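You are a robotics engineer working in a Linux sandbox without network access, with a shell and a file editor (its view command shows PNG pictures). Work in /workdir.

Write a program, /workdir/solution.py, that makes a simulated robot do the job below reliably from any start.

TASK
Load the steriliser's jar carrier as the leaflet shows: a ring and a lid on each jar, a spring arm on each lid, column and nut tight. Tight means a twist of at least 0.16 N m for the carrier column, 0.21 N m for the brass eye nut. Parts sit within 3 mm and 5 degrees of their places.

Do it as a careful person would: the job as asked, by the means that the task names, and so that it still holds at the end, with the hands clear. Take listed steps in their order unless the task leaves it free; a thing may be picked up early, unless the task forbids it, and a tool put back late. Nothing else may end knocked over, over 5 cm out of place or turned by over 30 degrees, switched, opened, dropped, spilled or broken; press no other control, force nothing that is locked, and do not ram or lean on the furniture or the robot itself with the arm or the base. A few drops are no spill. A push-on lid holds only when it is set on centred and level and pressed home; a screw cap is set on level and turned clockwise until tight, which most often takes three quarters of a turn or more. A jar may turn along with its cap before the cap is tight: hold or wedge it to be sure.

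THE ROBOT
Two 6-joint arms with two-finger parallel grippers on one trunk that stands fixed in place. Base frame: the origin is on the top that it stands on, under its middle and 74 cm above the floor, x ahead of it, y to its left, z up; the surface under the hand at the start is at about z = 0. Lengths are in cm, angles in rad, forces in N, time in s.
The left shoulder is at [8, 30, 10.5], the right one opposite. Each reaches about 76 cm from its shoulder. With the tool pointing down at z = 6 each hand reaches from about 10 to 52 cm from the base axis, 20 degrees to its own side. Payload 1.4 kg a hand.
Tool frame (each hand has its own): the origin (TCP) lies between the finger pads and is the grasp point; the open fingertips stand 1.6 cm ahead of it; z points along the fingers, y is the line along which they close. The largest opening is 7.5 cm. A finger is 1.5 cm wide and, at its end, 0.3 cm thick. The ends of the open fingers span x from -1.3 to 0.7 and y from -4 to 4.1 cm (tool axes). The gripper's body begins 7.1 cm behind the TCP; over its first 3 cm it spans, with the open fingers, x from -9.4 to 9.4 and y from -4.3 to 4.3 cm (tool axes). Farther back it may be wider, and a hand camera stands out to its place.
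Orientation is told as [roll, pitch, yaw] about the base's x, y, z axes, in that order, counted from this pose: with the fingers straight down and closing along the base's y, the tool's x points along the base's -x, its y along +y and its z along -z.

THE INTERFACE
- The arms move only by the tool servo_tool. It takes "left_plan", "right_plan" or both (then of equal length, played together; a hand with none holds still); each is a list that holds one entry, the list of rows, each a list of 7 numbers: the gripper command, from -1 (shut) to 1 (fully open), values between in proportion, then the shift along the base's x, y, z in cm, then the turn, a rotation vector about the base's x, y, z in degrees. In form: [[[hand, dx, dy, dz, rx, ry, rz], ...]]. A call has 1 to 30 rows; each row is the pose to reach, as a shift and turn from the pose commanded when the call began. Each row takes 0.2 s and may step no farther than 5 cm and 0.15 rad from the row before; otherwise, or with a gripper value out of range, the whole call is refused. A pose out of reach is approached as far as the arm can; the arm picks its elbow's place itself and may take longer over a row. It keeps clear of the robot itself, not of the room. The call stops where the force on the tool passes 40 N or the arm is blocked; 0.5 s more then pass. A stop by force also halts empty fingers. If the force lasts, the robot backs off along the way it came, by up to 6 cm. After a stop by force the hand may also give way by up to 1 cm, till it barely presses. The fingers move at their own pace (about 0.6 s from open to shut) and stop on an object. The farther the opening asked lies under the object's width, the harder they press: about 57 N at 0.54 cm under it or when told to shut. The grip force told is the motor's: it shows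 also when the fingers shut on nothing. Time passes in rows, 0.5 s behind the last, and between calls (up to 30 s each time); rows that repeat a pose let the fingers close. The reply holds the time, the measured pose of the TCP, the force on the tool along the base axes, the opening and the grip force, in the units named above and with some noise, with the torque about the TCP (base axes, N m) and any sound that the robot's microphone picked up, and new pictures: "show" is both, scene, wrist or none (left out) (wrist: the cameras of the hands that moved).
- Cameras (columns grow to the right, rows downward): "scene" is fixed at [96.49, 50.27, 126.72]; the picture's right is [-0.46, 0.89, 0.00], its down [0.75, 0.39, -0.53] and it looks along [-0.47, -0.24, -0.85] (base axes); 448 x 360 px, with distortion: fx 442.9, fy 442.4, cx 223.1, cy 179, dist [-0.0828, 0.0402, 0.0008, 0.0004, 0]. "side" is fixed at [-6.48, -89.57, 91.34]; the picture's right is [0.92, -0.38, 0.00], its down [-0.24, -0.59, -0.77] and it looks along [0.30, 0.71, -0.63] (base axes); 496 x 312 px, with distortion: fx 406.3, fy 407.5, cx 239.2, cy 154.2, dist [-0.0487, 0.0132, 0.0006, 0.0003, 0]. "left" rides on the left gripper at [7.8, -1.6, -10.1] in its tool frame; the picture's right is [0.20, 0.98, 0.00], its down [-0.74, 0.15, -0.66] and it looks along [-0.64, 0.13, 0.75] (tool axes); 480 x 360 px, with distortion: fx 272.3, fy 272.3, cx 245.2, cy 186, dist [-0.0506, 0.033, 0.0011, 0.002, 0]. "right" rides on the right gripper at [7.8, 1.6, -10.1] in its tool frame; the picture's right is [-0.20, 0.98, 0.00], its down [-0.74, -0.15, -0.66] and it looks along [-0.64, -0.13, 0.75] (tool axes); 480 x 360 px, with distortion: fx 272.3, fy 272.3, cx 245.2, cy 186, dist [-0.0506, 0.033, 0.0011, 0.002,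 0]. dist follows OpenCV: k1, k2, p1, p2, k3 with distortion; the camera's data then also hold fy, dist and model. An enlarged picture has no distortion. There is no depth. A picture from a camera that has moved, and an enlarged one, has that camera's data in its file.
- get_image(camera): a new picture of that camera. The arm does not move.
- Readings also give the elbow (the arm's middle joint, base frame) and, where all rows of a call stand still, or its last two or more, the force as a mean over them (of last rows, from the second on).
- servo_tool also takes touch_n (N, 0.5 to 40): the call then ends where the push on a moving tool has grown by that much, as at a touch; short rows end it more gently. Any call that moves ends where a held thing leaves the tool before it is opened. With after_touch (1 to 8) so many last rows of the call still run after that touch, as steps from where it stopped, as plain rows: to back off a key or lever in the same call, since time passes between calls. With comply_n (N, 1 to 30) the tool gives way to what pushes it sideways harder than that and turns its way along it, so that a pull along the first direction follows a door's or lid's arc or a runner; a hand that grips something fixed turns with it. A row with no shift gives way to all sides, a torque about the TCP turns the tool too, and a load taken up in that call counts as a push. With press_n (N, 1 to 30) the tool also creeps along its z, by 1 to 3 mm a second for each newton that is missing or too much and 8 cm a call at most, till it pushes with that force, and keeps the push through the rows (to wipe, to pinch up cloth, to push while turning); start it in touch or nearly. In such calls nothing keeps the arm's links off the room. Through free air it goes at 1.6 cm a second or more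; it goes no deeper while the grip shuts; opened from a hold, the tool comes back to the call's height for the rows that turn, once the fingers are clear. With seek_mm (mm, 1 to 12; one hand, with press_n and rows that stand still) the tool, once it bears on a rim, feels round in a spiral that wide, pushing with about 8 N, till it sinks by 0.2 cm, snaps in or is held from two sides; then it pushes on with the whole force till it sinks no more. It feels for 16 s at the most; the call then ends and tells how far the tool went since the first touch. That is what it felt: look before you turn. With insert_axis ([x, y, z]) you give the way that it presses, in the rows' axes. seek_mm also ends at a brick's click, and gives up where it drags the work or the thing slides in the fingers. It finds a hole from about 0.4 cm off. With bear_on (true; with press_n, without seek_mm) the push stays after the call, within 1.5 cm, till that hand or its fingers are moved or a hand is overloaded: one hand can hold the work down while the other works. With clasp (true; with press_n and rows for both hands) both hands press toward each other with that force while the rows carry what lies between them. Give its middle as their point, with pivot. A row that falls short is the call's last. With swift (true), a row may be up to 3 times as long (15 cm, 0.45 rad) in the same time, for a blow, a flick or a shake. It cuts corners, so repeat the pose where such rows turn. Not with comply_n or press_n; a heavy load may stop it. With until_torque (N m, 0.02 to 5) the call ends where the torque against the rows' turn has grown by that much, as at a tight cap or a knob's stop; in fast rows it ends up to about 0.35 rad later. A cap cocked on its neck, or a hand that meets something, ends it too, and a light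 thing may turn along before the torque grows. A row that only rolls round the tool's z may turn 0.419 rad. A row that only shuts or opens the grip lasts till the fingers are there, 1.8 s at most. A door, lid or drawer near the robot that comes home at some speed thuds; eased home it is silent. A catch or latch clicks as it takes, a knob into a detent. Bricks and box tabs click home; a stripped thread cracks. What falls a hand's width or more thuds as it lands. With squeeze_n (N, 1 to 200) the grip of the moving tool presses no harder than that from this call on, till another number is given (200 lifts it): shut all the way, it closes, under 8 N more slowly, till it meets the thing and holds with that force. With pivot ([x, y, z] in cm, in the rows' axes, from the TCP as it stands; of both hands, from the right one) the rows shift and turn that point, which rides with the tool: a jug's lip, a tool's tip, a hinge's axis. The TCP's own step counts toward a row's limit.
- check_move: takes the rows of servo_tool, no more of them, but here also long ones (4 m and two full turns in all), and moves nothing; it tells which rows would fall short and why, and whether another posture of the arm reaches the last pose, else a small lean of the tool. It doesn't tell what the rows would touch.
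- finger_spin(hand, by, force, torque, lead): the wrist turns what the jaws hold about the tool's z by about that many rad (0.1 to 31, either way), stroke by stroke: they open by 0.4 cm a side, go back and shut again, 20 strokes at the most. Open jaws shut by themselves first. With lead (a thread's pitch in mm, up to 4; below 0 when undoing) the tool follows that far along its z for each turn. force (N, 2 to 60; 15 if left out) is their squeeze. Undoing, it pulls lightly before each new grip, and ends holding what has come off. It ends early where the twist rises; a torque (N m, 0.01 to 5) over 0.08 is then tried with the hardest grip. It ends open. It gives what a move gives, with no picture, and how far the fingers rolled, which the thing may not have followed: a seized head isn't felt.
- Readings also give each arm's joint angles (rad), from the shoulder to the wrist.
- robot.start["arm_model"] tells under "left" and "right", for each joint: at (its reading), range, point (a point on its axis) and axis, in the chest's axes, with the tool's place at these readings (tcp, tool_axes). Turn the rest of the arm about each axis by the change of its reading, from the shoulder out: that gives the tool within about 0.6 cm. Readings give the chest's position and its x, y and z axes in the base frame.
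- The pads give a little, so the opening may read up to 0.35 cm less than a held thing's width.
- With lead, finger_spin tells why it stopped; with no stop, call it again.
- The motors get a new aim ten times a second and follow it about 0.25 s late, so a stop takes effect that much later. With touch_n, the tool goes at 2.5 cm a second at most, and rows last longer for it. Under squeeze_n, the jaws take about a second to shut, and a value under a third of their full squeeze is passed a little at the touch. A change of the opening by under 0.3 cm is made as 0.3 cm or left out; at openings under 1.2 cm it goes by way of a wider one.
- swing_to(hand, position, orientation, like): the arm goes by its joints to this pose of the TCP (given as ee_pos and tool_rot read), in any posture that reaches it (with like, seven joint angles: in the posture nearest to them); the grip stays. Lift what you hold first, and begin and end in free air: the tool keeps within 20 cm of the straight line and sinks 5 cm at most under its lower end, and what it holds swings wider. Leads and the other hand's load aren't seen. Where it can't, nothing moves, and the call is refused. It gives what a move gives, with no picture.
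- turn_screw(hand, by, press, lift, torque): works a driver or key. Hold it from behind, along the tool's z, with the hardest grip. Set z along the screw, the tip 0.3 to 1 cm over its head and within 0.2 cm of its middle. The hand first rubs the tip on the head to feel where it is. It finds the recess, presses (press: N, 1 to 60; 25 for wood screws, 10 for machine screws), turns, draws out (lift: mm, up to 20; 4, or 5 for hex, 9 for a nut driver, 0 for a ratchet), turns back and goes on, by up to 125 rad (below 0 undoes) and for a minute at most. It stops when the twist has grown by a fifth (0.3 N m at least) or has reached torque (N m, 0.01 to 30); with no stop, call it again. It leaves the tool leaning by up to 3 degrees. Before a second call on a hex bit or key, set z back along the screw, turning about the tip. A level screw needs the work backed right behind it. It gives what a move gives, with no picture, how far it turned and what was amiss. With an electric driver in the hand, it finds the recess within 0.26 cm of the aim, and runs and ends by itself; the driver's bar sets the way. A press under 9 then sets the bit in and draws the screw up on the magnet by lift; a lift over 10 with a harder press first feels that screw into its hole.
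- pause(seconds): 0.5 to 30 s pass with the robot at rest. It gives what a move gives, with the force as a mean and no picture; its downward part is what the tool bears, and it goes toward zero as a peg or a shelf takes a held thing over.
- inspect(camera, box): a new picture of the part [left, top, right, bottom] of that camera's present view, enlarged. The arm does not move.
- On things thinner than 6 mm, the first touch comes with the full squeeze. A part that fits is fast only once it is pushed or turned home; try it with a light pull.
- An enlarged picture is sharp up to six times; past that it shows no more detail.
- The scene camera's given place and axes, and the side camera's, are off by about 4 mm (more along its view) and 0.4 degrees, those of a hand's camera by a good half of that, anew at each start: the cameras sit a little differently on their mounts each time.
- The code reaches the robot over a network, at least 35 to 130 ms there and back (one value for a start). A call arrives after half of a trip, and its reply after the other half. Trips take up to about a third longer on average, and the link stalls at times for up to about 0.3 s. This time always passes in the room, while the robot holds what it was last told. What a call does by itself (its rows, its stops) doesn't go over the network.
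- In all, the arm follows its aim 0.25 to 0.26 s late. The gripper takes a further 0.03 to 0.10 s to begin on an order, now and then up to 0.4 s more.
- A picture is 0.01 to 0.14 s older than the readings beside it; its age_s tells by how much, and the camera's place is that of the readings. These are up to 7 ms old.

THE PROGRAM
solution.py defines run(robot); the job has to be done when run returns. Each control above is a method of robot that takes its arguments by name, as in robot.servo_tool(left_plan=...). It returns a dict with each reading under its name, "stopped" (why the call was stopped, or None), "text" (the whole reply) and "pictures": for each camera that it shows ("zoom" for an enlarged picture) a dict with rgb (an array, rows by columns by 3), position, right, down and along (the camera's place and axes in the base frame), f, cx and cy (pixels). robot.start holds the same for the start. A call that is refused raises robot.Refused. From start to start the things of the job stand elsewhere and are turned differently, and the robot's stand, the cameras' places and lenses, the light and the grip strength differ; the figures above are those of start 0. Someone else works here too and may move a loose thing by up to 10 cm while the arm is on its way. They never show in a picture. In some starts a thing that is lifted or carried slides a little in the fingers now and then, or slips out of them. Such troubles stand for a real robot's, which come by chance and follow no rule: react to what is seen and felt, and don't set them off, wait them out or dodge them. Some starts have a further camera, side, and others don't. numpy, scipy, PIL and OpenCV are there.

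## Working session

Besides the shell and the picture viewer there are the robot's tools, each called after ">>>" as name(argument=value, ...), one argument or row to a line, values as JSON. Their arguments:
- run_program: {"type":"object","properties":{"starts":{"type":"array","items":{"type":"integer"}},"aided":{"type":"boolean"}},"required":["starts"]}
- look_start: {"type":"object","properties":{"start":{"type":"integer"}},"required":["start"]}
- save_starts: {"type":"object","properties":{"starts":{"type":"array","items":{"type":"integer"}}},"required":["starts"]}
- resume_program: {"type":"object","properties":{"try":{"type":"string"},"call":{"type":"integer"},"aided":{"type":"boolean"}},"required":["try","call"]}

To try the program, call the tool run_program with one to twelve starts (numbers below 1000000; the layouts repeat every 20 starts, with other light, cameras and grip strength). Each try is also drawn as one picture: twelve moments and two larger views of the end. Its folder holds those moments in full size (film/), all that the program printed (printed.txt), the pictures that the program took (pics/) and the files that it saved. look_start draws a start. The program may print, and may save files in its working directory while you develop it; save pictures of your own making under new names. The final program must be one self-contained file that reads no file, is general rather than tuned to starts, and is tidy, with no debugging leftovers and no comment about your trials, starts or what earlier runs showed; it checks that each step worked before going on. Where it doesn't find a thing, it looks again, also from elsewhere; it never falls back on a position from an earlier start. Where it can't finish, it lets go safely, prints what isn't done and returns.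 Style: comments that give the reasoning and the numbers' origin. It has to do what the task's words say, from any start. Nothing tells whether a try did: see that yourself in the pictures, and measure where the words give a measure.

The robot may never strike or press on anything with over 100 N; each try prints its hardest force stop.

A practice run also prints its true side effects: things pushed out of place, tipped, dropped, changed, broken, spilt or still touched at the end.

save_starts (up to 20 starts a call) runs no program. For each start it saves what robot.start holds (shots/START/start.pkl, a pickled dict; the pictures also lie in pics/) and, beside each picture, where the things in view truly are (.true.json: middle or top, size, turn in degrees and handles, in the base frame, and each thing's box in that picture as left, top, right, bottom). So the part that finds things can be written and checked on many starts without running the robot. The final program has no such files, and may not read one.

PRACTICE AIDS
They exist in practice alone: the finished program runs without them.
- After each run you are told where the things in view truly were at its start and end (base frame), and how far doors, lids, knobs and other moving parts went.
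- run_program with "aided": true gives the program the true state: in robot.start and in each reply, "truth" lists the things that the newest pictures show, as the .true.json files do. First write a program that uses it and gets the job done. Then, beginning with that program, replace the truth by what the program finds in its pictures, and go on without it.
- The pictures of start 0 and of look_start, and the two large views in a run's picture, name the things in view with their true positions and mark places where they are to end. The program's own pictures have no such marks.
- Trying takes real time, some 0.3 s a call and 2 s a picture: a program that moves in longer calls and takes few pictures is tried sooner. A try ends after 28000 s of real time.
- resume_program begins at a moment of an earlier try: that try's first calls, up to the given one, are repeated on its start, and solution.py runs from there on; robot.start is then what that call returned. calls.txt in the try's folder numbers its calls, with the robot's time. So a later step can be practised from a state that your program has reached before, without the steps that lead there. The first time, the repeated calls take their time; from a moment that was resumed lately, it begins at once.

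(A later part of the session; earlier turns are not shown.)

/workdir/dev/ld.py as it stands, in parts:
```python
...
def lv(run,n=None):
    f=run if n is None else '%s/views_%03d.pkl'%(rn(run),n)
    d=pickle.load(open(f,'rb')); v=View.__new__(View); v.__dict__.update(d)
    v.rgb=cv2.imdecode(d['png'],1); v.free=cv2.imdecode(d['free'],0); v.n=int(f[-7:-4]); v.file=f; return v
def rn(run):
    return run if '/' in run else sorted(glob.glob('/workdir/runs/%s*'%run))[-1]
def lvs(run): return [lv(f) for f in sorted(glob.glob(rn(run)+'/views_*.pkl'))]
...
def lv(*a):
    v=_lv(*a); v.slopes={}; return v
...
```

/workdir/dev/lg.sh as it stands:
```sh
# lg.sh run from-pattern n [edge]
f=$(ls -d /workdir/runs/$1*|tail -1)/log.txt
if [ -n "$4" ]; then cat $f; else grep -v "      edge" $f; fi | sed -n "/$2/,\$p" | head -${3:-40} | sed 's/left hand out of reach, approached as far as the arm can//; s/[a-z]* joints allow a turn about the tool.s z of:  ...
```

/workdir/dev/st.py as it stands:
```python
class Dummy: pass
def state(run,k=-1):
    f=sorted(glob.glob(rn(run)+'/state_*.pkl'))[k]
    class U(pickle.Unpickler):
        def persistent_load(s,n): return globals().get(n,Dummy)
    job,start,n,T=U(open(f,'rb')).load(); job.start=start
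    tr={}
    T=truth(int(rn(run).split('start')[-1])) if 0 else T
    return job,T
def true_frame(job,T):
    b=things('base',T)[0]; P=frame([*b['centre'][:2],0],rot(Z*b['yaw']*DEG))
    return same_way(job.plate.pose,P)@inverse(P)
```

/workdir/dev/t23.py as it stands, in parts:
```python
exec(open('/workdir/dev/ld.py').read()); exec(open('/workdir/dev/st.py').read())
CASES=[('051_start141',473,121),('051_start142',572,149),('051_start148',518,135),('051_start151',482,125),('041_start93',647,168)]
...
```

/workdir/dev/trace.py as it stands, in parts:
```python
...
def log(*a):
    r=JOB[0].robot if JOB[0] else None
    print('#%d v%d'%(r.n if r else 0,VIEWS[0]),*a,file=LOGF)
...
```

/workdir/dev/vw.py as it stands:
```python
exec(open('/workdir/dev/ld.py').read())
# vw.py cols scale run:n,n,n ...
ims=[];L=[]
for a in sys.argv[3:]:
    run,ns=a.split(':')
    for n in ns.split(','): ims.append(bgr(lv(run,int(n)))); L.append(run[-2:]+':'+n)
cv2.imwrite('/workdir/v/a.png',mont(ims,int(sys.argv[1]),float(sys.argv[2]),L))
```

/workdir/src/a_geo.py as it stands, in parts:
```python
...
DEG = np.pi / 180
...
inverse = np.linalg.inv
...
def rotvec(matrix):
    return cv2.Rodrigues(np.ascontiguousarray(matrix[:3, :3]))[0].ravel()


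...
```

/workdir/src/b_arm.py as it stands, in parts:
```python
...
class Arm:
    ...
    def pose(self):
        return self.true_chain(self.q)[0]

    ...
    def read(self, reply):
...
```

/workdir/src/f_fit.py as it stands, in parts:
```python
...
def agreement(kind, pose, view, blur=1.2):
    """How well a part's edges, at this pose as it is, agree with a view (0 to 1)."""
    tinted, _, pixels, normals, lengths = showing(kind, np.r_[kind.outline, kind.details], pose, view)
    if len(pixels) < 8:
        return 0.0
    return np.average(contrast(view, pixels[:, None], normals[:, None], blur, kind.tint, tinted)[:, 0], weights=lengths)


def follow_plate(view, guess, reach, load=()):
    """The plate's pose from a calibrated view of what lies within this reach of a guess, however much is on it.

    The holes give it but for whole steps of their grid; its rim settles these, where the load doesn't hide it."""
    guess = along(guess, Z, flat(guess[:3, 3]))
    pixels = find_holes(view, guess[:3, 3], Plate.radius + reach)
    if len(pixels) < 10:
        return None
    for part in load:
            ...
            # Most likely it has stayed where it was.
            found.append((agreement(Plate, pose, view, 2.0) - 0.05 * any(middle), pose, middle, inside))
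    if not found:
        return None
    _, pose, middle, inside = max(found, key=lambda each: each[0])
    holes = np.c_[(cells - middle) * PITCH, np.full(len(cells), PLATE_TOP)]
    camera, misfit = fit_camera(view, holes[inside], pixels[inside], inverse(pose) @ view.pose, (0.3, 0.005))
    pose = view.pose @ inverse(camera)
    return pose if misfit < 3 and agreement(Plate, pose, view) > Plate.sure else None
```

>>> run_program(
  starts=[152,153,154,155,156,157,158,159,160,161,162,163],
  aided=true,
)

```text
start 152: the program ran to its end; ended at 1277 s after 612 calls; force stops 0; side effects: none; picture: runs/058_start152/film.png
truly, at the start (base frame, cm): round carrier base middle [33.2, 11.3, 1.0], turned -87.0 degrees; small cherry jar middle [27.8, 56.1, 4.3], turned -91.0 degrees; rubber jar ring middle [26.8, -6.0, 1.8], turned -90.0 degrees; glass jar lid middle [35.8, -15.5, 1.5], turned -90.0 degrees; small cherry jar middle [18.1, 42.3, 3.5], turned -173.0 degrees; rubber jar ring middle [26.8, -15.5, 1.8], turned -90.0 degrees; glass jar lid middle [35.3, -28.2, 1.5], turned -139.0 degrees; small cherry jar middle [36.8, 56.0, 4.3], turned -91.0 degrees; rubber jar ring middle [26.8, -25.0, 1.8], turned -90.0 degrees; glass jar lid middle [45.8, -3.9, 1.5], turned 79.0 degrees; small cherry jar middle [47.1, 61.4, 4.1], turned -99.0 degrees; rubber jar ring middle [35.8, -6.0, 1.8], turned -90.0 degrees; glass jar lid middle [46.8, -18.5, 1.5], turned 127.0 degrees; four-armed lid spring middle [39.1, 35.6, 1.5], turned -50.0 degrees; carrier column middle [23.2, 32.5, 2.1], turned 74.0 degrees; brass eye nut middle [47.3, -30.2, 2.2], turned -46.0 degrees
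truly, at the end (base frame, cm): round carrier base middle [33.3, 11.3, 1.0], turned -87.0 degrees; small cherry jar middle [37.7, 16.0, 4.3], turned 12.0 degrees; rubber jar ring middle [26.8, -6.0, 1.8], turned -90.0 degrees; glass jar lid middle [35.8, -15.5, 1.5], turned -90.0 degrees; small cherry jar middle [37.9, 7.0, 4.3], turned 177.0 degrees; rubber jar ring middle [26.8, -15.5, 1.8], turned -90.0 degrees; glass jar lid middle [35.3, -28.2, 1.5], turned -139.0 degrees; small cherry jar middle [28.9, 6.6, 4.3], turned 116.0 degrees; rubber jar ring middle [26.8, -25.0, 1.8], turned -90.0 degrees; glass jar lid middle [45.8, -3.9, 1.5], turned 79.0 degrees; small cherry jar middle [18.3, 65.1, 3.5], turned 173.0 degrees; rubber jar ring middle [35.8, -6.0, 1.8], turned -90.0 degrees; glass jar lid middle [46.8, -18.5, 1.5], turned 127.0 degrees; four-armed lid spring middle [39.1, 35.6, 1.5], turned -50.0 degrees; carrier column middle [33.3, 11.3, 6.1], turned -119.0 degrees; brass eye nut middle [47.3, -30.2, 2.2], turned -46.0 degrees
the carrier base is not where it was
the carrier base is not where it was
the carrier base is not where it was
the carrier base is not where it was
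the carrier base is not where it was
the carrier base is not where it was
the carrier base is not where it was
the carrier base is not where it was
the carrier base is not where it was
the carrier base is not where it was
the carrier base is not where it was
the carrier base is not where it was
the carrier base is not where it was
the carrier base is not where it was
the carrier base is not where it was
the carrier base is not where it was
the carrier base is not where it was
the carrier base is not where it was
the carrier base is not where it was
the carrier base is not where it was
the carrier base is not where it was
the carrier base is not where it was
the carrier base is not where it was
the carrier base is not where it was
the carrier base is not where it was
the carrier base is not where it was
the carrier base is not where it was
Not done: the jar could not be put on. On the carrier so far: ['column', 'jar', 'jar', 'jar']

start 153: the program ran to its end; ended at 1861 s after 984 calls; force stops 0; side effects: none; picture: runs/058_start153/film.png
truly, at the start (base frame, cm): round carrier base middle [32.5, 19.8, 1.0], turned -101.0 degrees; small cherry jar middle [7.5, 46.2, 3.5], turned -117.0 degrees; rubber jar ring middle [27.6, -1.7, 1.8], turned -92.0 degrees; glass jar lid middle [36.9, -18.1, 1.5], turned 6.0 degrees; small cherry jar middle [27.5, 38.1, 4.3], turned -97.0 degrees; rubber jar ring middle [27.3, -11.2, 1.8], turned -92.0 degrees; glass jar lid middle [48.6, -10.0, 1.5], turned -25.0 degrees; small cherry jar middle [35.3, 51.2, 4.3], turned 7.0 degrees; rubber jar ring middle [26.9, -20.7, 1.8], turned -92.0 degrees; glass jar lid middle [44.7, -0.2, 1.5], turned -93.0 degrees; small cherry jar middle [35.9, 60.4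, 4.3], turned -81.0 degrees; rubber jar ring middle [36.6, -2.0, 1.8], turned -92.0 degrees; glass jar lid middle [50.7, -21.0, 1.2], turned 1.0 degrees; four-armed lid spring middle [39.7, 36.3, 1.5], turned 3.0 degrees; carrier column middle [18.7, 40.1, 1.4], turned -135.0 degrees; brass eye nut middle [34.7, -26.2, 2.2], turned -53.0 degrees
truly, at the end (base frame, cm): round carrier base middle [32.7, 19.7, 1.0], turned -101.0 degrees; small cherry jar middle [36.3, 14.4, 4.3], turned 100.0 degrees; rubber jar ring middle [36.3, 14.4, 6.9], turned 148.0 degrees; glass jar lid middle [38.0, 23.4, 7.7], turned -51.0 degrees; small cherry jar middle [37.9, 23.3, 4.3], turned -67.0 degrees; rubber jar ring middle [27.4, 16.0, 6.9], turned 44.0 degrees; glass jar lid middle [27.3, 16.0, 7.7], turned 7.0 degrees; small cherry jar middle [27.4, 16.0, 4.3], turned -54.0 degrees; rubber jar ring middle [29.0, 25.1, 6.9], turned -39.0 degrees; glass jar lid middle [36.2, 14.4, 7.7], turned -148.0 degrees; small cherry jar middle [29.1, 25.0, 4.3], turned -5.0 degrees; rubber jar ring middle [38.0, 23.3, 6.9], turned 150.0 degrees; glass jar lid middle [29.1, 24.9, 7.7], turned 153.0 degrees; four-armed lid spring middle [32.6, 19.7, 9.1], turned -55.0 degrees; carrier column middle [32.7, 19.7, 6.1], turned -145.0 degrees; brass eye nut middle [32.7, 19.7, 12.0], turned -110.0 degrees
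the ring is not where it was
The carrier is loaded.

start 154: the program ran to its end; ended at 2074 s after 1104 calls; force stops 0; side effects: none; picture: runs/058_start154/film.png
truly, at the start (base frame, cm): round carrier base middle [22.8, 30.0, 1.0], turned -90.0 degrees; small cherry jar middle [14.0, 71.0, 4.3], turned 129.0 degrees; rubber jar ring middle [17.1, 10.3, 1.8], turned -95.0 degrees; glass jar lid middle [25.2, 0.1, 1.5], turned -95.0 degrees; small cherry jar middle [12.4, 57.6, 4.3], turned 17.0 degrees; rubber jar ring middle [16.3, 0.9, 1.8], turned -95.0 degrees; glass jar lid middle [26.6, -11.2, 1.5], turned -129.0 degrees; small cherry jar middle [25.8, 70.5, 4.3], turned -90.0 degrees; rubber jar ring middle [15.4, -8.6, 1.8], turned -95.0 degrees; glass jar lid middle [34.3, 14.6, 1.3], turned -73.0 degrees; small cherry jar middle [34.8, 70.5, 4.3], turned -90.0 degrees; rubber jar ring middle [26.1, 9.5, 1.8], turned -95.0 degrees; glass jar lid middle [38.9, -12.3, 1.2], turned -146.0 degrees; four-armed lid spring middle [31.8, 45.4, 1.4], turned 3.0 degrees; carrier column middle [7.1, 47.6, 1.3], turned 163.0 degrees; brass eye nut middle [23.0, 14.8, 1.4], turned -5.0 degrees
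truly, at the end (base frame, cm): round carrier base middle [22.8, 30.3, 1.0], turned -93.0 degrees; small cherry jar middle [27.0, 25.5, 4.3], turned -95.0 degrees; rubber jar ring middle [27.6, 34.6, 6.9], turned 30.0 degrees; glass jar lid middle [27.1, 25.5, 7.7], turned -50.0 degrees; small cherry jar middle [27.6, 34.6, 4.3], turned -146.0 degrees; rubber jar ring middle [18.6, 35.0, 6.9], turned 68.0 degrees; glass jar lid middle [18.5, 35.1, 7.7], turned 7.0 degrees; small cherry jar middle [18.5, 35.0, 4.3], turned -46.0 degrees; rubber jar ring middle [18.1, 26.0, 6.9], turned 162.0 degrees; glass jar lid middle [27.6, 34.6, 7.7], turned -62.0 degrees; small cherry jar middle [18.1, 26.0, 4.3], turned -108.0 degrees; rubber jar ring middle [27.0, 25.5, 6.9], turned 24.0 degrees; glass jar lid middle [18.1, 26.0, 7.7], turned 102.0 degrees; four-armed lid spring middle [22.7, 30.3, 9.1], turned -48.0 degrees; carrier column middle [22.8, 30.3, 6.1], turned -47.0 degrees; brass eye nut middle [22.8, 30.3, 12.0], turned -15.0 degrees
The carrier is loaded.

start 155: the program ran to its end; ended at 2056 s after 1028 calls; force stops 0; side effects: none; picture: runs/058_start155/film.png
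truly, at the start (base frame, cm): round carrier base middle [21.3, 12.6, 1.0], turned -92.0 degrees; small cherry jar middle [4.9, 44.1, 3.5], turned 153.0 degrees; rubber jar ring middle [26.6, -4.9, 1.8], turned -89.0 degrees; glass jar lid middle [35.3, -12.2, 1.5], turned 14.0 degrees; small cherry jar middle [17.1, 42.4, 3.5], turned -63.0 degrees; rubber jar ring middle [26.9, -14.4, 1.8], turned -89.0 degrees; glass jar lid middle [38.9, -27.6, 1.5], turned 155.0 degrees; small cherry jar middle [30.6, 57.0, 4.3], turned 173.0 degrees; rubber jar ring middle [27.1, -23.9, 1.8], turned -89.0 degrees; glass jar lid middle [44.3, 0.5, 1.5], turned -124.0 degrees; small cherry jar middle [48.0, 52.6, 4.3], turned 11.0 degrees; rubber jar ring middle [35.6, -4.7, 1.8], turned -89.0 degrees; glass jar lid middle [44.9, -13.9, 1.5], turned -89.0 degrees; four-armed lid spring middle [40.8, 34.1, 1.5], turned -25.0 degrees; carrier column middle [19.2, 34.0, 1.4], turned -126.0 degrees; brass eye nut middle [47.5, -22.1, 2.2], turned 54.0 degrees
truly, at the end (base frame, cm): round carrier base middle [21.3, 12.7, 1.0], turned -92.0 degrees; small cherry jar middle [25.6, 8.1, 4.3], turned 43.0 degrees; rubber jar ring middle [25.6, 8.0, 6.9], turned 33.0 degrees; glass jar lid middle [16.4, 8.4, 7.7], turned -80.0 degrees; small cherry jar middle [16.5, 8.4, 4.3], turned -122.0 degrees; rubber jar ring middle [26.1, 17.0, 6.9], turned 132.0 degrees; glass jar lid middle [16.9, 17.4, 7.7], turned -58.0 degrees; small cherry jar middle [26.0, 17.0, 4.3], turned -143.0 degrees; rubber jar ring middle [17.0, 17.4, 6.9], turned -163.0 degrees; glass jar lid middle [25.5, 8.1, 7.7], turned 156.0 degrees; small cherry jar middle [16.9, 17.5, 4.3], turned -69.0 degrees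; rubber jar ring middle [16.5, 8.3, 6.9], turned 47.0 degrees; glass jar lid middle [26.0, 17.0, 7.7], turned -29.0 degrees; four-armed lid spring middle [21.2, 12.7, 9.1], turned -138.0 degrees; carrier column middle [21.3, 12.7, 6.1], turned -112.0 degrees; brass eye nut middle [21.3, 12.7, 12.0], turned 70.0 degrees
the column is not where it was
The carrier is loaded.

start 156: the program ran to its end; ended at 2336 s after 1215 calls; force stops 0; side effects: none; picture: runs/058_start156/film.png
truly, at the start (base frame, cm): round carrier base middle [31.1, 23.6, 1.0], turned -100.0 degrees; small cherry jar middle [20.2, 63.5, 3.9], turned 22.0 degrees; rubber jar ring middle [26.9, 5.3, 1.8], turned -91.0 degrees; glass jar lid middle [35.7, -4.4, 1.5], turned -91.0 degrees; small cherry jar middle [21.7, 42.8, 4.1], turned -20.0 degrees; rubber jar ring middle [26.7, -4.2, 1.8], turned -91.0 degrees; glass jar lid middle [39.5, -12.3, 1.5], turned 174.0 degrees; small cherry jar middle [32.4, 67.0, 4.3], turned 90.0 degrees; rubber jar ring middle [26.6, -13.7, 1.8], turned -91.0 degrees; glass jar lid middle [44.9, 4.9, 1.5], turned -91.0 degrees; small cherry jar middle [48.5, 66.8, 4.3], turned -51.0 degrees; rubber jar ring middle [35.9, 5.1, 1.8], turned -91.0 degrees; glass jar lid middle [48.6, -7.2, 1.5], turned 134.0 degrees; four-armed lid spring middle [38.0, 52.1, 1.5], turned 93.0 degrees; carrier column middle [15.9, 52.9, 1.4], turned -40.0 degrees; brass eye nut middle [54.9, -17.9, 1.1], turned -130.0 degrees
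truly, at the end (base frame, cm): round carrier base middle [30.8, 23.8, 1.0], turned -100.0 degrees; small cherry jar middle [36.0, 27.5, 4.3], turned -63.0 degrees; rubber jar ring middle [34.4, 18.6, 6.9], turned 27.0 degrees; glass jar lid middle [34.3, 18.6, 7.7], turned 5.0 degrees; small cherry jar middle [34.4, 18.6, 4.3], turned -118.0 degrees; rubber jar ring middle [25.7, 20.2, 6.9], turned -5.0 degrees; glass jar lid middle [25.5, 20.3, 7.7], turned -116.0 degrees; small cherry jar middle [25.6, 20.2, 4.3], turned 23.0 degrees; rubber jar ring middle [27.2, 28.9, 6.9], turned 16.0 degrees; glass jar lid middle [35.9, 27.4, 7.7], turned -12.0 degrees; small cherry jar middle [27.1, 29.0, 4.3], turned -158.0 degrees; rubber jar ring middle [36.0, 27.5, 6.9], turned -48.0 degrees; glass jar lid middle [27.1, 29.0, 7.7], turned 143.0 degrees; four-armed lid spring middle [30.8, 23.8, 9.1], turned 125.0 degrees; carrier column middle [30.8, 23.8, 6.1], turned -56.0 degrees; brass eye nut middle [30.8, 23.8, 11.9], turned 49.0 degrees
The carrier is loaded.

start 157: the program ran to its end; ended at 1800 s after 931 calls; force stops 0; side effects: none; picture: runs/058_start157/film.png
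truly, at the start (base frame, cm): round carrier base middle [34.7, 24.9, 1.0], turned -17.0 degrees; small cherry jar middle [16.4, 69.6, 3.5], turned -63.0 degrees; rubber jar ring middle [26.5, 2.6, 1.8], turned -93.0 degrees; glass jar lid middle [34.9, -7.4, 1.5], turned -93.0 degrees; small cherry jar middle [20.3, 45.8, 3.9], turned 55.0 degrees; rubber jar ring middle [25.9, -6.9, 1.8], turned -93.0 degrees; glass jar lid middle [34.6, -19.7, 1.5], turned -139.0 degrees; small cherry jar middle [35.8, 65.5, 4.3], turned -90.0 degrees; rubber jar ring middle [25.4, -16.3, 1.8], turned -93.0 degrees; glass jar lid middle [46.5, 3.5, 1.5], turned -3.0 degrees; small cherry jar middle [46.3, 69.4, 4.3], turned 111.0 degrees; rubber jar ring middle [35.5, 2.1, 1.8], turned -93.0 degrees; glass jar lid middle [41.6, -7.6, 1.5], turned -3.0 degrees; four-armed lid spring middle [40.3, 50.0, 2.5], turned -45.0 degrees; carrier column middle [9.1, 48.2, 1.4], turned 129.0 degrees; brass eye nut middle [33.1, 11.9, 1.4], turned 94.0 degrees
truly, at the end (base frame, cm): round carrier base middle [34.7, 25.1, 1.0], turned -17.0 degrees; small cherry jar middle [37.6, 19.5, 4.3], turned 28.0 degrees; rubber jar ring middle [40.4, 27.9, 6.9], turned -94.0 degrees; glass jar lid middle [40.3, 27.9, 7.7], turned -17.0 degrees; small cherry jar middle [40.4, 28.0, 4.3], turned 143.0 degrees; rubber jar ring middle [31.8, 30.8, 6.9], turned 161.0 degrees; glass jar lid middle [28.9, 22.1, 7.7], turned -95.0 degrees; small cherry jar middle [31.7, 30.8, 4.3], turned 162.0 degrees; rubber jar ring middle [29.1, 22.0, 6.9], turned 133.0 degrees; glass jar lid middle [37.6, 19.4, 7.7], turned -95.0 degrees; small cherry jar middle [29.0, 22.0, 4.3], turned 144.0 degrees; rubber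 jar ring middle [37.6, 19.5, 6.9], turned -67.0 degrees; glass jar lid middle [31.6, 30.7, 7.7], turned -38.0 degrees; four-armed lid spring middle [34.6, 25.0, 9.1], turned -152.0 degrees; carrier column middle [34.7, 25.1, 6.1], turned -59.0 degrees; brass eye nut middle [34.7, 25.1, 12.0], turned 60.0 degrees
The carrier is loaded.

start 158: the program ran to its end; ended at 2619 s after 1320 calls; force stops 0; side effects: none; picture: runs/058_start158/film.png
truly, at the start (base frame, cm): round carrier base middle [31.9, 23.4, 1.0], turned -94.0 degrees; small cherry jar middle [27.1, 67.0, 4.3], turned -15.0 degrees; rubber jar ring middle [26.8, 4.0, 1.8], turned -90.0 degrees; glass jar lid middle [35.8, -5.5, 1.5], turned -90.0 degrees; small cherry jar middle [24.2, 56.6, 4.3], turned -157.0 degrees; rubber jar ring middle [26.8, -5.5, 1.8], turned -90.0 degrees; glass jar lid middle [35.8, -15.0, 1.5], turned -90.0 degrees; small cherry jar middle [37.1, 66.8, 4.3], turned -78.0 degrees; rubber jar ring middle [26.8, -15.0, 1.8], turned -90.0 degrees; glass jar lid middle [45.9, 2.1, 1.5], turned -35.0 degrees; small cherry jar middle [51.5, 59.9, 3.9], turned -99.0 degrees; rubber jar ring middle [35.8, 4.0, 1.8], turned -90.0 degrees; glass jar lid middle [45.5, -8.2, 1.5], turned -156.0 degrees; four-armed lid spring middle [34.2, 42.5, 1.5], turned -16.0 degrees; carrier column middle [15.3, 41.7, 1.4], turned 150.0 degrees; brass eye nut middle [43.8, -20.8, 1.4], turned -154.0 degrees
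truly, at the end (base frame, cm): round carrier base middle [31.9, 23.4, 1.0], turned -95.0 degrees; small cherry jar middle [36.7, 27.6, 4.3], turned 174.0 degrees; rubber jar ring middle [36.0, 18.5, 6.9], turned -88.0 degrees; glass jar lid middle [35.9, 18.5, 7.7], turned -51.0 degrees; small cherry jar middle [36.0, 18.5, 4.3], turned 10.0 degrees; rubber jar ring middle [26.9, 19.3, 6.9], turned -169.0 degrees; glass jar lid middle [26.9, 19.3, 7.7], turned 32.0 degrees; small cherry jar middle [27.0, 19.3, 4.3], turned 178.0 degrees; rubber jar ring middle [27.8, 28.3, 6.9], turned -137.0 degrees; glass jar lid middle [36.7, 27.7, 7.7], turned -12.0 degrees; small cherry jar middle [27.7, 28.3, 4.3], turned -80.0 degrees; rubber jar ring middle [36.7, 27.6, 6.9], turned -32.0 degrees; glass jar lid middle [27.6, 28.4, 7.7], turned 140.0 degrees; four-armed lid spring middle [32.0, 23.4, 9.1], turned 130.0 degrees; carrier column middle [31.9, 23.4, 6.1], turned -76.0 degrees; brass eye nut middle [31.9, 23.4, 12.0], turned 153.0 degrees
the jar is not where it was
the ring is not where it was
the lid is not where it was
The carrier is loaded.

start 159: the program ran to its end; ended at 1864 s after 996 calls; force stops 0; side effects: none; picture: runs/058_start159/film.png
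truly, at the start (base frame, cm): round carrier base middle [25.5, 24.7, 1.0], turned 165.0 degrees; small cherry jar middle [23.4, 65.4, 4.3], turned 4.0 degrees; rubber jar ring middle [22.8, 3.5, 1.8], turned -94.0 degrees; glass jar lid middle [31.1, -6.6, 1.5], turned -94.0 degrees; small cherry jar middle [14.6, 57.3, 3.9], turned -117.0 degrees; rubber jar ring middle [22.1, -6.0, 1.8], turned -94.0 degrees; glass jar lid middle [33.4, -18.3, 1.5], turned -129.0 degrees; small cherry jar middle [30.6, 64.9, 4.3], turned -91.0 degrees; rubber jar ring middle [21.5, -15.4, 1.8], turned -94.0 degrees; glass jar lid middle [40.1, 5.7, 1.5], turned 171.0 degrees; small cherry jar middle [38.8, 65.9, 4.3], turned -47.0 degrees; rubber jar ring middle [31.8, 2.9, 1.8], turned -94.0 degrees; glass jar lid middle [42.3, -3.2, 1.5], turned 15.0 degrees; four-armed lid spring middle [34.8, 49.3, 2.5], turned -46.0 degrees; carrier column middle [13.4, 47.5, 1.3], turned -168.0 degrees; brass eye nut middle [43.1, -18.4, 2.2], turned 175.0 degrees
truly, at the end (base frame, cm): round carrier base middle [25.8, 24.8, 1.0], turned 163.0 degrees; small cherry jar middle [28.8, 19.1, 4.3], turned 97.0 degrees; rubber jar ring middle [31.5, 27.7, 6.9], turned -19.0 degrees; glass jar lid middle [28.8, 19.0, 7.7], turned -79.0 degrees; small cherry jar middle [31.4, 27.7, 4.3], turned -74.0 degrees; rubber jar ring middle [22.8, 30.5, 6.9], turned 4.0 degrees; glass jar lid middle [20.1, 21.7, 7.7], turned -86.0 degrees; small cherry jar middle [22.7, 30.4, 4.3], turned -137.0 degrees; rubber jar ring middle [20.1, 21.6, 6.9], turned 8.0 degrees; glass jar lid middle [31.4, 27.6, 7.7], turned -157.0 degrees; small cherry jar middle [20.1, 21.7, 4.3], turned -60.0 degrees;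 rubber jar ring middle [28.8, 19.0, 6.9], turned 163.0 degrees; glass jar lid middle [22.6, 30.4, 7.7], turned 28.0 degrees; four-armed lid spring middle [25.7, 24.7, 9.1], turned -62.0 degrees; carrier column middle [25.8, 24.8, 6.1], turned 56.0 degrees; brass eye nut middle [25.8, 24.8, 12.0], turned 51.0 degrees
the ring is not where it was
The carrier is loaded.

start 160: the program ran to its end; ended at 2044 s after 1047 calls; force stops 0; side effects: none; picture: runs/058_start160/film.png
truly, at the start (base frame, cm): round carrier base middle [27.9, 13.1, 1.0], turned 77.0 degrees; small cherry jar middle [20.1, 56.4, 3.9], turned -41.0 degrees; rubber jar ring middle [26.7, -6.1, 1.8], turned -90.0 degrees; glass jar lid middle [35.7, -15.6, 1.5], turned -90.0 degrees; small cherry jar middle [17.1, 42.7, 3.5], turned 117.0 degrees; rubber jar ring middle [26.7, -15.6, 1.8], turned -90.0 degrees; glass jar lid middle [50.5, -25.0, 1.2], turned -89.0 degrees; small cherry jar middle [35.8, 55.5, 4.3], turned -90.0 degrees; rubber jar ring middle [26.6, -25.1, 1.8], turned -90.0 degrees; glass jar lid middle [46.4, -1.7, 1.5], turned 88.0 degrees; small cherry jar middle [48.8, 56.9, 4.3], turned -153.0 degrees; rubber jar ring middle [35.7, -6.1, 1.8], turned -90.0 degrees; glass jar lid middle [49.6, -11.2, 1.4], turned -107.0 degrees; four-armed lid spring middle [40.3, 40.0, 2.5], turned -45.0 degrees; carrier column middle [17.7, 32.4, 1.4], turned 100.0 degrees; brass eye nut middle [36.6, -21.4, 2.2], turned 161.0 degrees
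truly, at the end (base frame, cm): round carrier base middle [27.8, 13.2, 1.0], turned 77.0 degrees; small cherry jar middle [33.3, 16.5, 4.3], turned 36.0 degrees; rubber jar ring middle [31.2, 7.8, 6.9], turned 92.0 degrees; glass jar lid middle [33.3, 16.5, 7.7], turned -168.0 degrees; small cherry jar middle [31.1, 7.8, 4.3], turned -71.0 degrees; rubber jar ring middle [22.3, 9.9, 6.9], turned 12.0 degrees; glass jar lid middle [24.3, 18.6, 7.7], turned 61.0 degrees; small cherry jar middle [22.4, 9.8, 4.3], turned 157.0 degrees; rubber jar ring middle [24.3, 18.5, 6.9], turned -52.0 degrees; glass jar lid middle [31.1, 7.9, 7.7], turned 133.0 degrees; small cherry jar middle [24.3, 18.6, 4.3], turned 106.0 degrees; rubber jar ring middle [33.3, 16.4, 6.9], turned 56.0 degrees; glass jar lid middle [22.3, 9.8, 7.7], turned -18.0 degrees; four-armed lid spring middle [27.8, 13.2, 9.1], turned -148.0 degrees; carrier column middle [27.8, 13.2, 6.1], turned 50.0 degrees; brass eye nut middle [27.8, 13.2, 12.0], turned -139.0 degrees
the ring is not where it was
The carrier is loaded.

start 161: the program ran to its end; ended at 1739 s after 923 calls; force stops 0; side effects: none; picture: runs/058_start161/film.png
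truly, at the start (base frame, cm): round carrier base middle [31.7, 24.0, 1.0], turned -72.0 degrees; small cherry jar middle [26.8, 65.5, 4.3], turned -90.0 degrees; rubber jar ring middle [27.1, 4.6, 1.8], turned -90.0 degrees; glass jar lid middle [36.0, -5.0, 1.5], turned -90.0 degrees; small cherry jar middle [18.3, 51.8, 3.5], turned -35.0 degrees; rubber jar ring middle [27.0, -4.9, 1.8], turned -90.0 degrees; glass jar lid middle [37.4, -16.6, 1.5], turned 30.0 degrees; small cherry jar middle [34.2, 57.1, 4.3], turned -74.0 degrees; rubber jar ring middle [27.0, -14.4, 1.8], turned -90.0 degrees; glass jar lid middle [46.4, 3.6, 1.5], turned -71.0 degrees; small cherry jar middle [51.2, 53.1, 3.9], turned 109.0 degrees; rubber jar ring middle [36.1, 4.5, 1.8], turned -90.0 degrees; glass jar lid middle [45.0, -5.0, 1.5], turned -90.0 degrees; four-armed lid spring middle [40.4, 40.0, 1.4], turned -93.0 degrees; carrier column middle [19.7, 41.8, 1.4], turned 169.0 degrees; brass eye nut middle [45.0, -18.6, 2.2], turned 40.0 degrees
truly, at the end (base frame, cm): round carrier base middle [31.8, 23.9, 1.0], turned -72.0 degrees; small cherry jar middle [28.9, 18.3, 4.3], turned 20.0 degrees; rubber jar ring middle [37.6, 21.0, 6.9], turned -30.0 degrees; glass jar lid middle [37.6, 21.0, 7.7], turned -57.0 degrees; small cherry jar middle [37.6, 21.1, 4.3], turned -149.0 degrees; rubber jar ring middle [29.0, 18.3, 6.9], turned 103.0 degrees; glass jar lid middle [26.0, 26.7, 7.7], turned 4.0 degrees; small cherry jar middle [34.7, 29.6, 4.3], turned -133.0 degrees; rubber jar ring middle [26.0, 26.7, 6.9], turned -48.0 degrees; glass jar lid middle [34.6, 29.6, 7.7], turned -160.0 degrees; small cherry jar middle [26.0, 26.8, 4.3], turned 31.0 degrees;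 rubber jar ring middle [34.7, 29.6, 6.9], turned 134.0 degrees; glass jar lid middle [28.8, 18.2, 7.7], turned -26.0 degrees; four-armed lid spring middle [31.7, 23.9, 9.1], turned -26.0 degrees; carrier column middle [31.8, 23.9, 6.1], turned 80.0 degrees; brass eye nut middle [31.8, 24.0, 12.0], turned 35.0 degrees
The carrier is loaded.

start 162: the program ran to its end; ended at 2048 s after 1025 calls; force stops 0; side effects: none; picture: runs/058_start162/film.png
truly, at the start (base frame, cm): round carrier base middle [36.0, 18.6, 1.0], turned -170.0 degrees; small cherry jar middle [27.8, 58.0, 4.3], turned -85.0 degrees; rubber jar ring middle [26.8, -1.0, 1.8], turned -90.0 degrees; glass jar lid middle [35.8, -10.5, 1.5], turned -90.0 degrees; small cherry jar middle [25.9, 42.5, 4.3], turned 98.0 degrees; rubber jar ring middle [26.8, -10.5, 1.8], turned -90.0 degrees; glass jar lid middle [36.8, -26.3, 1.2], turned 70.0 degrees; small cherry jar middle [34.9, 59.7, 4.3], turned -85.0 degrees; rubber jar ring middle [26.8, -20.0, 1.8], turned -90.0 degrees; glass jar lid middle [44.8, -1.0, 1.5], turned -90.0 degrees; small cherry jar middle [50.0, 62.5, 4.0], turned 126.0 degrees; rubber jar ring middle [35.8, -1.0, 1.8], turned -90.0 degrees; glass jar lid middle [44.8, -10.5, 1.5], turned -90.0 degrees; four-armed lid spring middle [42.5, 40.3, 1.5], turned 88.0 degrees; carrier column middle [24.4, 38.0, 2.3], turned 86.0 degrees; brass eye nut middle [61.3, -7.9, 1.4], turned -106.0 degrees
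truly, at the end (base frame, cm): round carrier base middle [36.2, 18.6, 1.0], turned -170.0 degrees; small cherry jar middle [39.9, 23.7, 4.3], turned -153.0 degrees; rubber jar ring middle [41.4, 14.8, 6.9], turned -78.0 degrees; glass jar lid middle [39.8, 23.7, 7.7], turned 27.0 degrees; small cherry jar middle [41.4, 14.8, 4.3], turned -53.0 degrees; rubber jar ring middle [32.5, 13.3, 6.9], turned 32.0 degrees; glass jar lid middle [30.9, 22.3, 7.7], turned 109.0 degrees; small cherry jar middle [32.5, 13.3, 4.3], turned 175.0 degrees; rubber jar ring middle [31.0, 22.3, 6.9], turned -48.0 degrees; glass jar lid middle [41.3, 14.8, 7.7], turned -94.0 degrees; small cherry jar middle [31.0, 22.3, 4.3], turned 15.0 degrees; rubber jar ring middle [39.9, 23.7, 6.9], turned -175.0 degrees; glass jar lid middle [32.4, 13.3, 7.7], turned -121.0 degrees; four-armed lid spring middle [36.1, 18.5, 9.1], turned -35.0 degrees; carrier column middle [36.2, 18.6, 6.1], turned -138.0 degrees; brass eye nut middle [36.2, 18.6, 12.0], turned -109.0 degrees
the jar is not where it was
the lid is not where it was
the lid is not where it was
The carrier is loaded.

start 163: the program ran to its end; ended at 1952 s after 1008 calls; force stops 0; side effects: none; picture: runs/058_start163/film.png
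truly, at the start (base frame, cm): round carrier base middle [27.8, 20.0, 1.0], turned -90.0 degrees; small cherry jar middle [3.2, 52.7, 3.5], turned -161.0 degrees; rubber jar ring middle [21.6, -1.5, 1.8], turned -92.0 degrees; glass jar lid middle [34.1, -9.8, 1.5], turned 112.0 degrees; small cherry jar middle [13.7, 52.4, 3.5], turned -3.0 degrees; rubber jar ring middle [21.3, -11.0, 1.8], turned -92.0 degrees; glass jar lid middle [34.3, -23.4, 1.5], turned 46.0 degrees; small cherry jar middle [30.8, 60.5, 4.3], turned -90.0 degrees; rubber jar ring middle [21.1, -20.5, 1.8], turned -92.0 degrees; glass jar lid middle [41.3, 3.4, 1.3], turned 79.0 degrees; small cherry jar middle [42.0, 60.9, 4.3], turned -76.0 degrees; rubber jar ring middle [30.6, -1.7, 1.8], turned -92.0 degrees; glass jar lid middle [42.6, -12.1, 1.5], turned 23.0 degrees; four-armed lid spring middle [35.3, 34.6, 1.5], turned 159.0 degrees; carrier column middle [14.0, 41.3, 1.4], turned 154.0 degrees; brass eye nut middle [27.4, -7.5, 2.2], turned -172.0 degrees
truly, at the end (base frame, cm): round carrier base middle [27.8, 20.0, 1.0], turned -90.0 degrees; small cherry jar middle [32.3, 15.4, 4.3], turned -26.0 degrees; rubber jar ring middle [32.3, 15.3, 6.9], turned -75.0 degrees; glass jar lid middle [32.4, 24.3, 7.7], turned -173.0 degrees; small cherry jar middle [32.4, 24.4, 4.3], turned 43.0 degrees; rubber jar ring middle [23.3, 15.5, 6.9], turned 137.0 degrees; glass jar lid middle [23.3, 24.6, 7.7], turned 108.0 degrees; small cherry jar middle [23.3, 15.5, 4.3], turned 121.0 degrees; rubber jar ring middle [23.4, 24.6, 6.9], turned -113.0 degrees; glass jar lid middle [32.2, 15.3, 7.7], turned 179.0 degrees; small cherry jar middle [23.4, 24.5, 4.3], turned 89.0 degrees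; rubber jar ring middle [32.5, 24.3, 6.9], turned 128.0 degrees; glass jar lid middle [23.2, 15.6, 7.7], turned 101.0 degrees; four-armed lid spring middle [27.8, 19.9, 9.1], turned 134.0 degrees; carrier column middle [27.8, 19.9, 6.1], turned -140.0 degrees; brass eye nut middle [27.9, 19.9, 12.0], turned 17.0 degrees
The carrier is loaded.
```

```bash
cd /workdir; bash dev/lg.sh 058_start152 "FILL 4" 50; grep -h "plate " runs/058*/log.txt | awk '{print $4}' | sort | uniq -c
```

```text
#365 v94 FILL 4 jar t=762.7
#365 v94 take left jar [35.7 56.45 4.2] lean 0 tool z [-0. 0. -1.]
#368 v95 see jar True .55 moved [-.07 .03 .08] .2deg tilt .4 err [.01 .18 -.03] tt 0
#371 v96 see jar True .53 moved [.01 .05 .05] .2deg tilt .6 err [.02 .23 .02] tt 0
#377 v96 shut w 5.33 gf 22.3 miss [.03 -.03 -.12] F [-.4 -.3 -2.] [.4 .3 -1.4] dt 2.5
#379 v97 see jar held True .49 moved [.05 -.03 0.] .1deg tilt .8 err [.04 .14 .07] tt 0
#379 v97 took True w 5.33 [-.01 -.04 -.31]
#379 v97 put jar
#383 v98 plate True [-.06 -.12 .04] -.1deg .52
#384 v99 see jar held True .44 moved [.07 -.09 .05] .1deg tilt .2 err [.09 -.06 -.13] tt 0
#390 v99 lowered None [-.05 .01 -.14] [-1.3 0. -1.]
#394 v100 plate True [-.04 .01 -.03] -.0deg .58
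#395 v101 see jar True .54 moved [-.04 .03 -.15] .1deg tilt .1 err [.07 -.14 -.09] tt 0
#395 v101 check jar True off [0. .03 -.12] [-.1 -.01 0.]
#395 v101 FILL 5 jar t=817.3
#395 v101 take left jar [45.92 61.97 3.99] lean 30 tool z [.36 .07 -.93]
#399 v102 see jar True .49 moved [.18 -.02 .26] .4deg tilt 17.7 err [.26 .11 .15] tt 18
#405 v102 took False w 7.5 None
#405 v102 take left jar [46.1 61.95 4.25] lean 50 tool z [0. .53 -.85]
#408 v103 see jar True .55 moved [-.14 .1 .1] .2deg tilt 17.7 err [.12 .21 .25] tt 18
#412 v104 see jar True .52 moved [-.05 .01 -.03] .1deg tilt 17.6 err [.07 .22 .21] tt 18
#415 v104 shut w 5.33 gf 23.7 miss [.06 .02 -.04] F [-1.2 -.7 -.4] [.2 .5 .6] dt 2.5
#417 v105 see jar held True .51 moved [.01 .11 .01] .3deg tilt 17.7 err [-.07 .29 .3] tt 18
#417 v105 took True w 5.31 [-.08 -.02 -.02]
#417 v105 put jar
#421 v106 plate False [0. 0. 0.] .0deg .21
#421 v106 !! observe_seat Lost the carrier base is not where it was
#421 v106 SEARCH carrier base [32.72 11.44 1.03]
#429 v110 put jar
#433 v111 plate False [0. 0. 0.] .0deg .15
#433 v111 !! observe_seat Lost the carrier base is not where it was
#433 v111 SEARCH carrier base [32.7 11.55 1.02]
#438 v113 put jar
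#441 v114 plate False [0. 0. 0.] .0deg .16
#441 v114 !! observe_seat Lost the carrier base is not where it was
#441 v114 SEARCH carrier base [32.79 11.54 1.02]
#443 v115 put jar
#446 v116 plate False [0. 0. 0.] .0deg .09
#446 v116 !! observe_seat Lost the carrier base is not where it was
#446 v116 SEARCH carrier base [32.72 11.66 .91]
#450 v118 put jar
#453 v119 plate False [0. 0. 0.] .0deg .09
#453 v119 !! observe_seat Lost the carrier base is not where it was
#453 v119 SEARCH carrier base [32.72 11.62 .91]
#455 v120 put jar
#458 v121 plate False [0. 0. 0.] .0deg .15
#458 v121 !! observe_seat Lost the carrier base is not where it was
#458 v121 SEARCH carrier base [32.78 11.64 1.05]
#460 v122 put jar
#463 v123 plate False [0. 0. 0.] .0deg .09
     59 False
    944 True
```

```bash
cd /workdir; python3 dev/vw.py 3 0.9 058_start152:106,111,114,116,119,121; for r in runs/058*; do echo $r $(grep -c "plate False" $r/log.txt); done; cat src/c_plate.py
```

```text
runs/058_start152 28
runs/058_start153 7
runs/058_start154 1
runs/058_start155 10
runs/058_start156 0
runs/058_start157 1
runs/058_start158 0
runs/058_start159 2
runs/058_start160 6
runs/058_start161 2
runs/058_start162 0
runs/058_start163 2


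# ---------------------------------------------------------------- the carrier's plate

PLATE_TOP = 0.8
# The plate's holes, measured in pictures from above: a square grid, 2 to 9 cm from the middle.
PITCH = 1.2


def find_holes(view, middle, half):
    """Pixels of dark round spots, 0.5 cm wide and lighter all round, at the plate's height."""
    step, reach = 0.06, 7
    colours, shown, points = view.from_above([*middle[:2], PLATE_TOP], half, step)
    level = np.log(colours.astype(np.float32).mean(2) + 8)
    smooth = cv2.GaussianBlur(level, (0, 0), 2)
    depth = cv2.morphologyEx(smooth, cv2.MORPH_BLACKHAT, cv2.getStructuringElement(cv2.MORPH_ELLIPSE, (13, 13)))
    shown = cv2.erode(shown.astype(np.uint8), np.ones((2 * reach + 1,) * 2), borderValue=0) > 0
    down, across = np.mgrid[-reach:reach + 1, -reach:reach + 1]
    disc = np.hypot(down, across) <= reach + 0.5
    rim = disc & (np.hypot(down, across) > reach - 0.9)
    found = []
    for y, x in zip(*np.nonzero((depth == cv2.dilate(depth, np.ones((11, 11)))) & (depth > 0.1) & shown)):
        patch = level[y - reach:y + reach + 1, x - reach:x + reach + 1]
        low, around, high = np.percentile(patch[rim], [5, 50, 95])
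        dip = around - smooth[y, x]
        if dip > 0.1 and low > around - 0.35 * dip and high < around + 0.5 * dip:
            weight = np.clip((around - patch) / dip - 0.3, 0, 0.5) * disc
            found.append(points[y, x] + step * np.array([(weight * across).sum(), (weight * down).sum(), 0])
                         / weight.sum())
    return view.pixels(np.reshape(found, (-1, 3)))


def grow_grid(spots):
    """The largest set of the points that forms a square grid of the holes' pitch, with grid indices."""
    tree = cKDTree(spots)
    pairs = tree.query_pairs(1.25 * PITCH, output_type="ndarray")
    links = spots[pairs[:, 1]] - spots[pairs[:, 0]]
    good = norm(links) > 0.75 * PITCH
    if good.sum() < 8:
        return None
    angle = np.angle(np.exp(4j * np.arctan2(links[good, 1], links[good, 0])).sum()) / 4
    basis = PITCH * rot(Z * angle)[:2, :2]
    best = None
    for seed in np.argsort(-np.bincount(pairs[good].ravel(), minlength=len(spots)))[:12:3]:
        cells = (spots - spots[seed]) @ np.linalg.inv(basis).T
        for radius in (1.6, 2.5, 4, 6, 9, 13, 16):
            used = (norm(cells - cells.round()) < 0.22) & (norm(cells) < radius)
            if used.sum() < 4 or np.linalg.matrix_rank(cells[used].round()) < 2:
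                break
            if used.sum() < 14:
                warp = np.linalg.lstsq(np.c_[spots[used], np.ones(used.sum())], cells[used].round(), rcond=None)[0]
                cells = np.c_[spots, np.ones(len(spots))] @ warp
            else:
                warp = cv2.findHomography(spots[used], cells[used].round())[0]
                if warp is None:
                    break
                cells = cv2.perspectiveTransform(spots[None], warp)[0]
        else:
            if best is None or used.sum() > len(best[0]):
                best = np.nonzero(used)[0], cells[used].round()
    return best


def fit_camera(view, points, pixels, guess, sureness):
    """The camera's pose among known points, held to a guess by its sureness (cm, rad)."""
    scale = np.repeat(sureness, 3)
    noise = 0.15 * np.sqrt(view.focal[0] / 272)
    misfit = lambda step: np.r_[(view.pixels(points, nudged(guess, step)) - pixels).ravel() / noise, step / scale]
    fit = least_squares(misfit, np.zeros(6), loss="soft_l1", f_scale=1.5, x_scale=[1, 1, 1, 0.05, 0.05, 0.05])
    return nudged(guess, fit.x), np.median(np.abs(fit.fun[:-6]))


def find_plate(view, middle, half):
    """The plate's pose in a view that shows most of it, good for any error of the camera's pose."""
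    pixels = find_holes(view, middle, half)
    grid = grow_grid(view.at_height(pixels, PLATE_TOP)[:, :2]) if len(pixels) > 30 else None
    if grid is None or len(grid[0]) < 30:
        return None
    pixels, cells = pixels[grid[0]], grid[1]
    # Only one place of the middle leaves every hole inside the pattern.
    middles = np.array(list(itertools.product(range(-6, 7), repeat=2))) + cells.mean(0).round()
    radii = norm(cells[None] - middles[:, None]) * PITCH
    inside = (radii > 2.0) & (radii < 9.0)
    second, first = np.argsort(inside.sum(1))[-2:]
    if inside[first].mean() < 0.95 or inside[first].sum() - inside[second].sum() < 2:
        return None
    pixels, points = pixels[inside[first]], (cells - middles[first])[inside[first]] * PITCH
    seen = view.at_height(pixels, PLATE_TOP)[:, :2]
    a, b = (points - points.mean(0)) @ [1, 1j], (seen - seen.mean(0)) @ [1, 1j]
    rotation = rot(Z * np.angle(np.vdot(a, b)))
    plate = frame(np.r_[seen.mean(0), 0] - rotation @ np.r_[points.mean(0), 0], rotation)
    points = np.c_[points, np.full(len(points), PLATE_TOP)]
    camera, misfit = fit_camera(view, points, pixels, inverse(plate) @ view.pose, (5, 0.3))
    return view.pose @ inverse(camera) if misfit < 1.5 else None
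```

View /workdir/v/a.png

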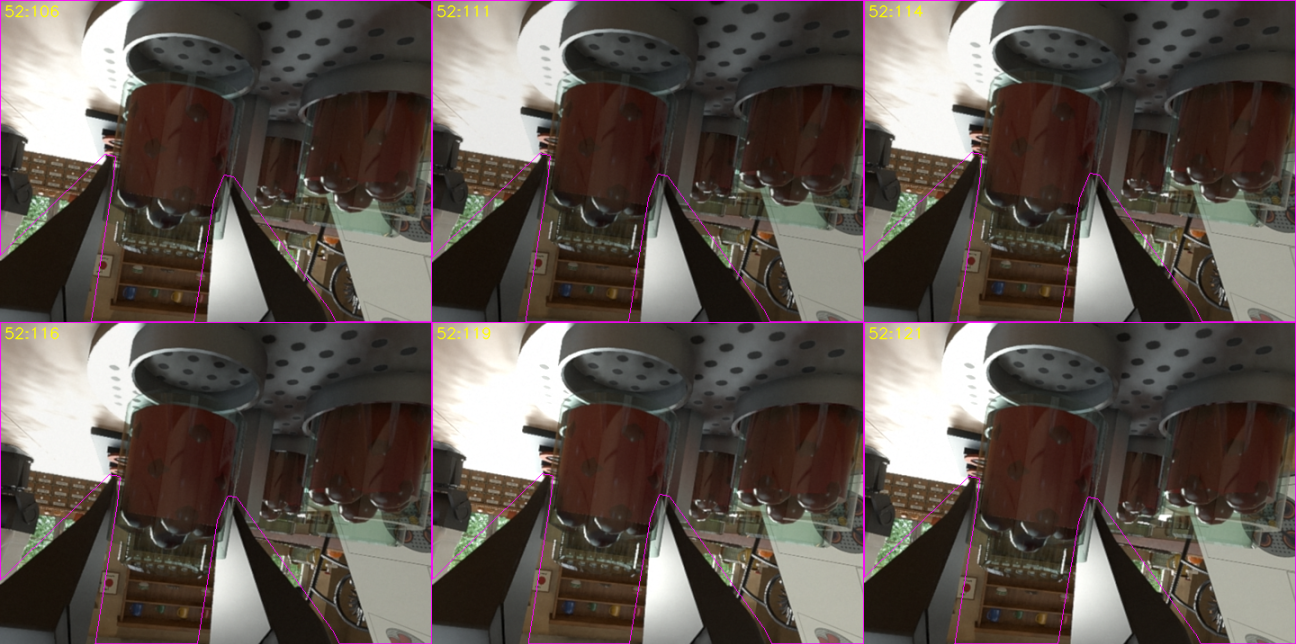

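```bash
cd /workdir; cat > dev/t26.py <<'E'
exec(open('/workdir/dev/ld.py').read()); exec(open('/workdir/dev/st.py').read())
import re
src=open('/workdir/src/f_fit.py').read(); src=src[src.index('def follow_plate'):]
src=src.replace("    return pose if misfit < 3","    print('   holes',len(cells),inside.sum(),middle,'misfit %.1f'%misfit,'rim %.2f'%agreement(Plate,pose,view),'moved',pose[:3,3]-guess[:3,3],'%.1f'%(rotvec(pose@inverse(guess))[2]/DEG),end='')\n    return pose if misfit < 3")
exec(src)
for r in sorted(glob.glob('/workdir/runs/%s*'%sys.argv[1])):
    S=sorted(glob.glob(r+'/state_*.pkl')); step=0; k=0
    for l in open(r+'/log.txt'):
        if ' FILL ' in l: step=int(l.split()[3])
        m=re.match(r'#(\d+) v(\d+) +plate False',l)
        if m and k<6:
            k+=1; job,T=state(r,step-1); v=lv(r,int(m[2])); print(r[-3:],step,m[2],end='')
            res=follow_plate(v,job.plate.pose,1.5,[p for p in job.loaded if isinstance(p,(Jar,Lid))]); print(' ->',res is not None)
E
python3 dev/t26.py 058
```

```text
152 5 106   holes 19 19 (0, 0) misfit 0.3 rim 0.24 moved [0.09 0.03 0.02] 0.0 -> False
152 5 111   holes 19 19 (0, 0) misfit 0.3 rim 0.21 moved [0.11 0.11 0.  ] 0.2 -> False
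152 5 114   holes 18 18 (0, 0) misfit 0.5 rim 0.20 moved [0.13 0.09 0.05] 0.3 -> False
152 5 116   holes 20 20 (0, 0) misfit 0.4 rim 0.21 moved [0.14 0.14 0.03] 0.4 -> False
152 5 119   holes 13 13 (0, 0) misfit 0.5 rim 0.18 moved [0.08 0.05 0.02] 0.1 -> False
152 5 121   holes 18 18 (0, 0) misfit 0.4 rim 0.18 moved [0.14 0.1  0.04] 0.2 -> False
153 9 147 -> False
153 9 150 -> False
153 10 155 -> False
153 10 158 -> False
153 11 163 -> False
153 11 166 -> False
154 15 215 -> False
155 9 151 -> False
155 9 154 -> False
155 10 159 -> False
155 10 162 -> False
155 11 167 -> False
155 11 170 -> False
157 14 177   holes 19 19 (1, 0) misfit 1.0 rim 0.26 moved [ 1.25 -0.37 -0.01] -0.1 -> False
159 10 159 -> False
159 10 162 -> False
160 10 153 -> False
160 10 156 -> False
160 11 161 -> False
160 11 164 -> False
160 14 195   holes 21 21 (0, 0) misfit 0.6 rim 0.18 moved [ 0.14  0.09 -0.  ] 0.3 -> False
160 15 212   holes 10 10 (0, 0) misfit 0.2 rim 0.57 moved [-0.03 -0.01  0.  ] -0.1 -> True
161 11 153 -> False
161 11 156 -> False
163 13 175 -> False
163 13 178 -> False
```

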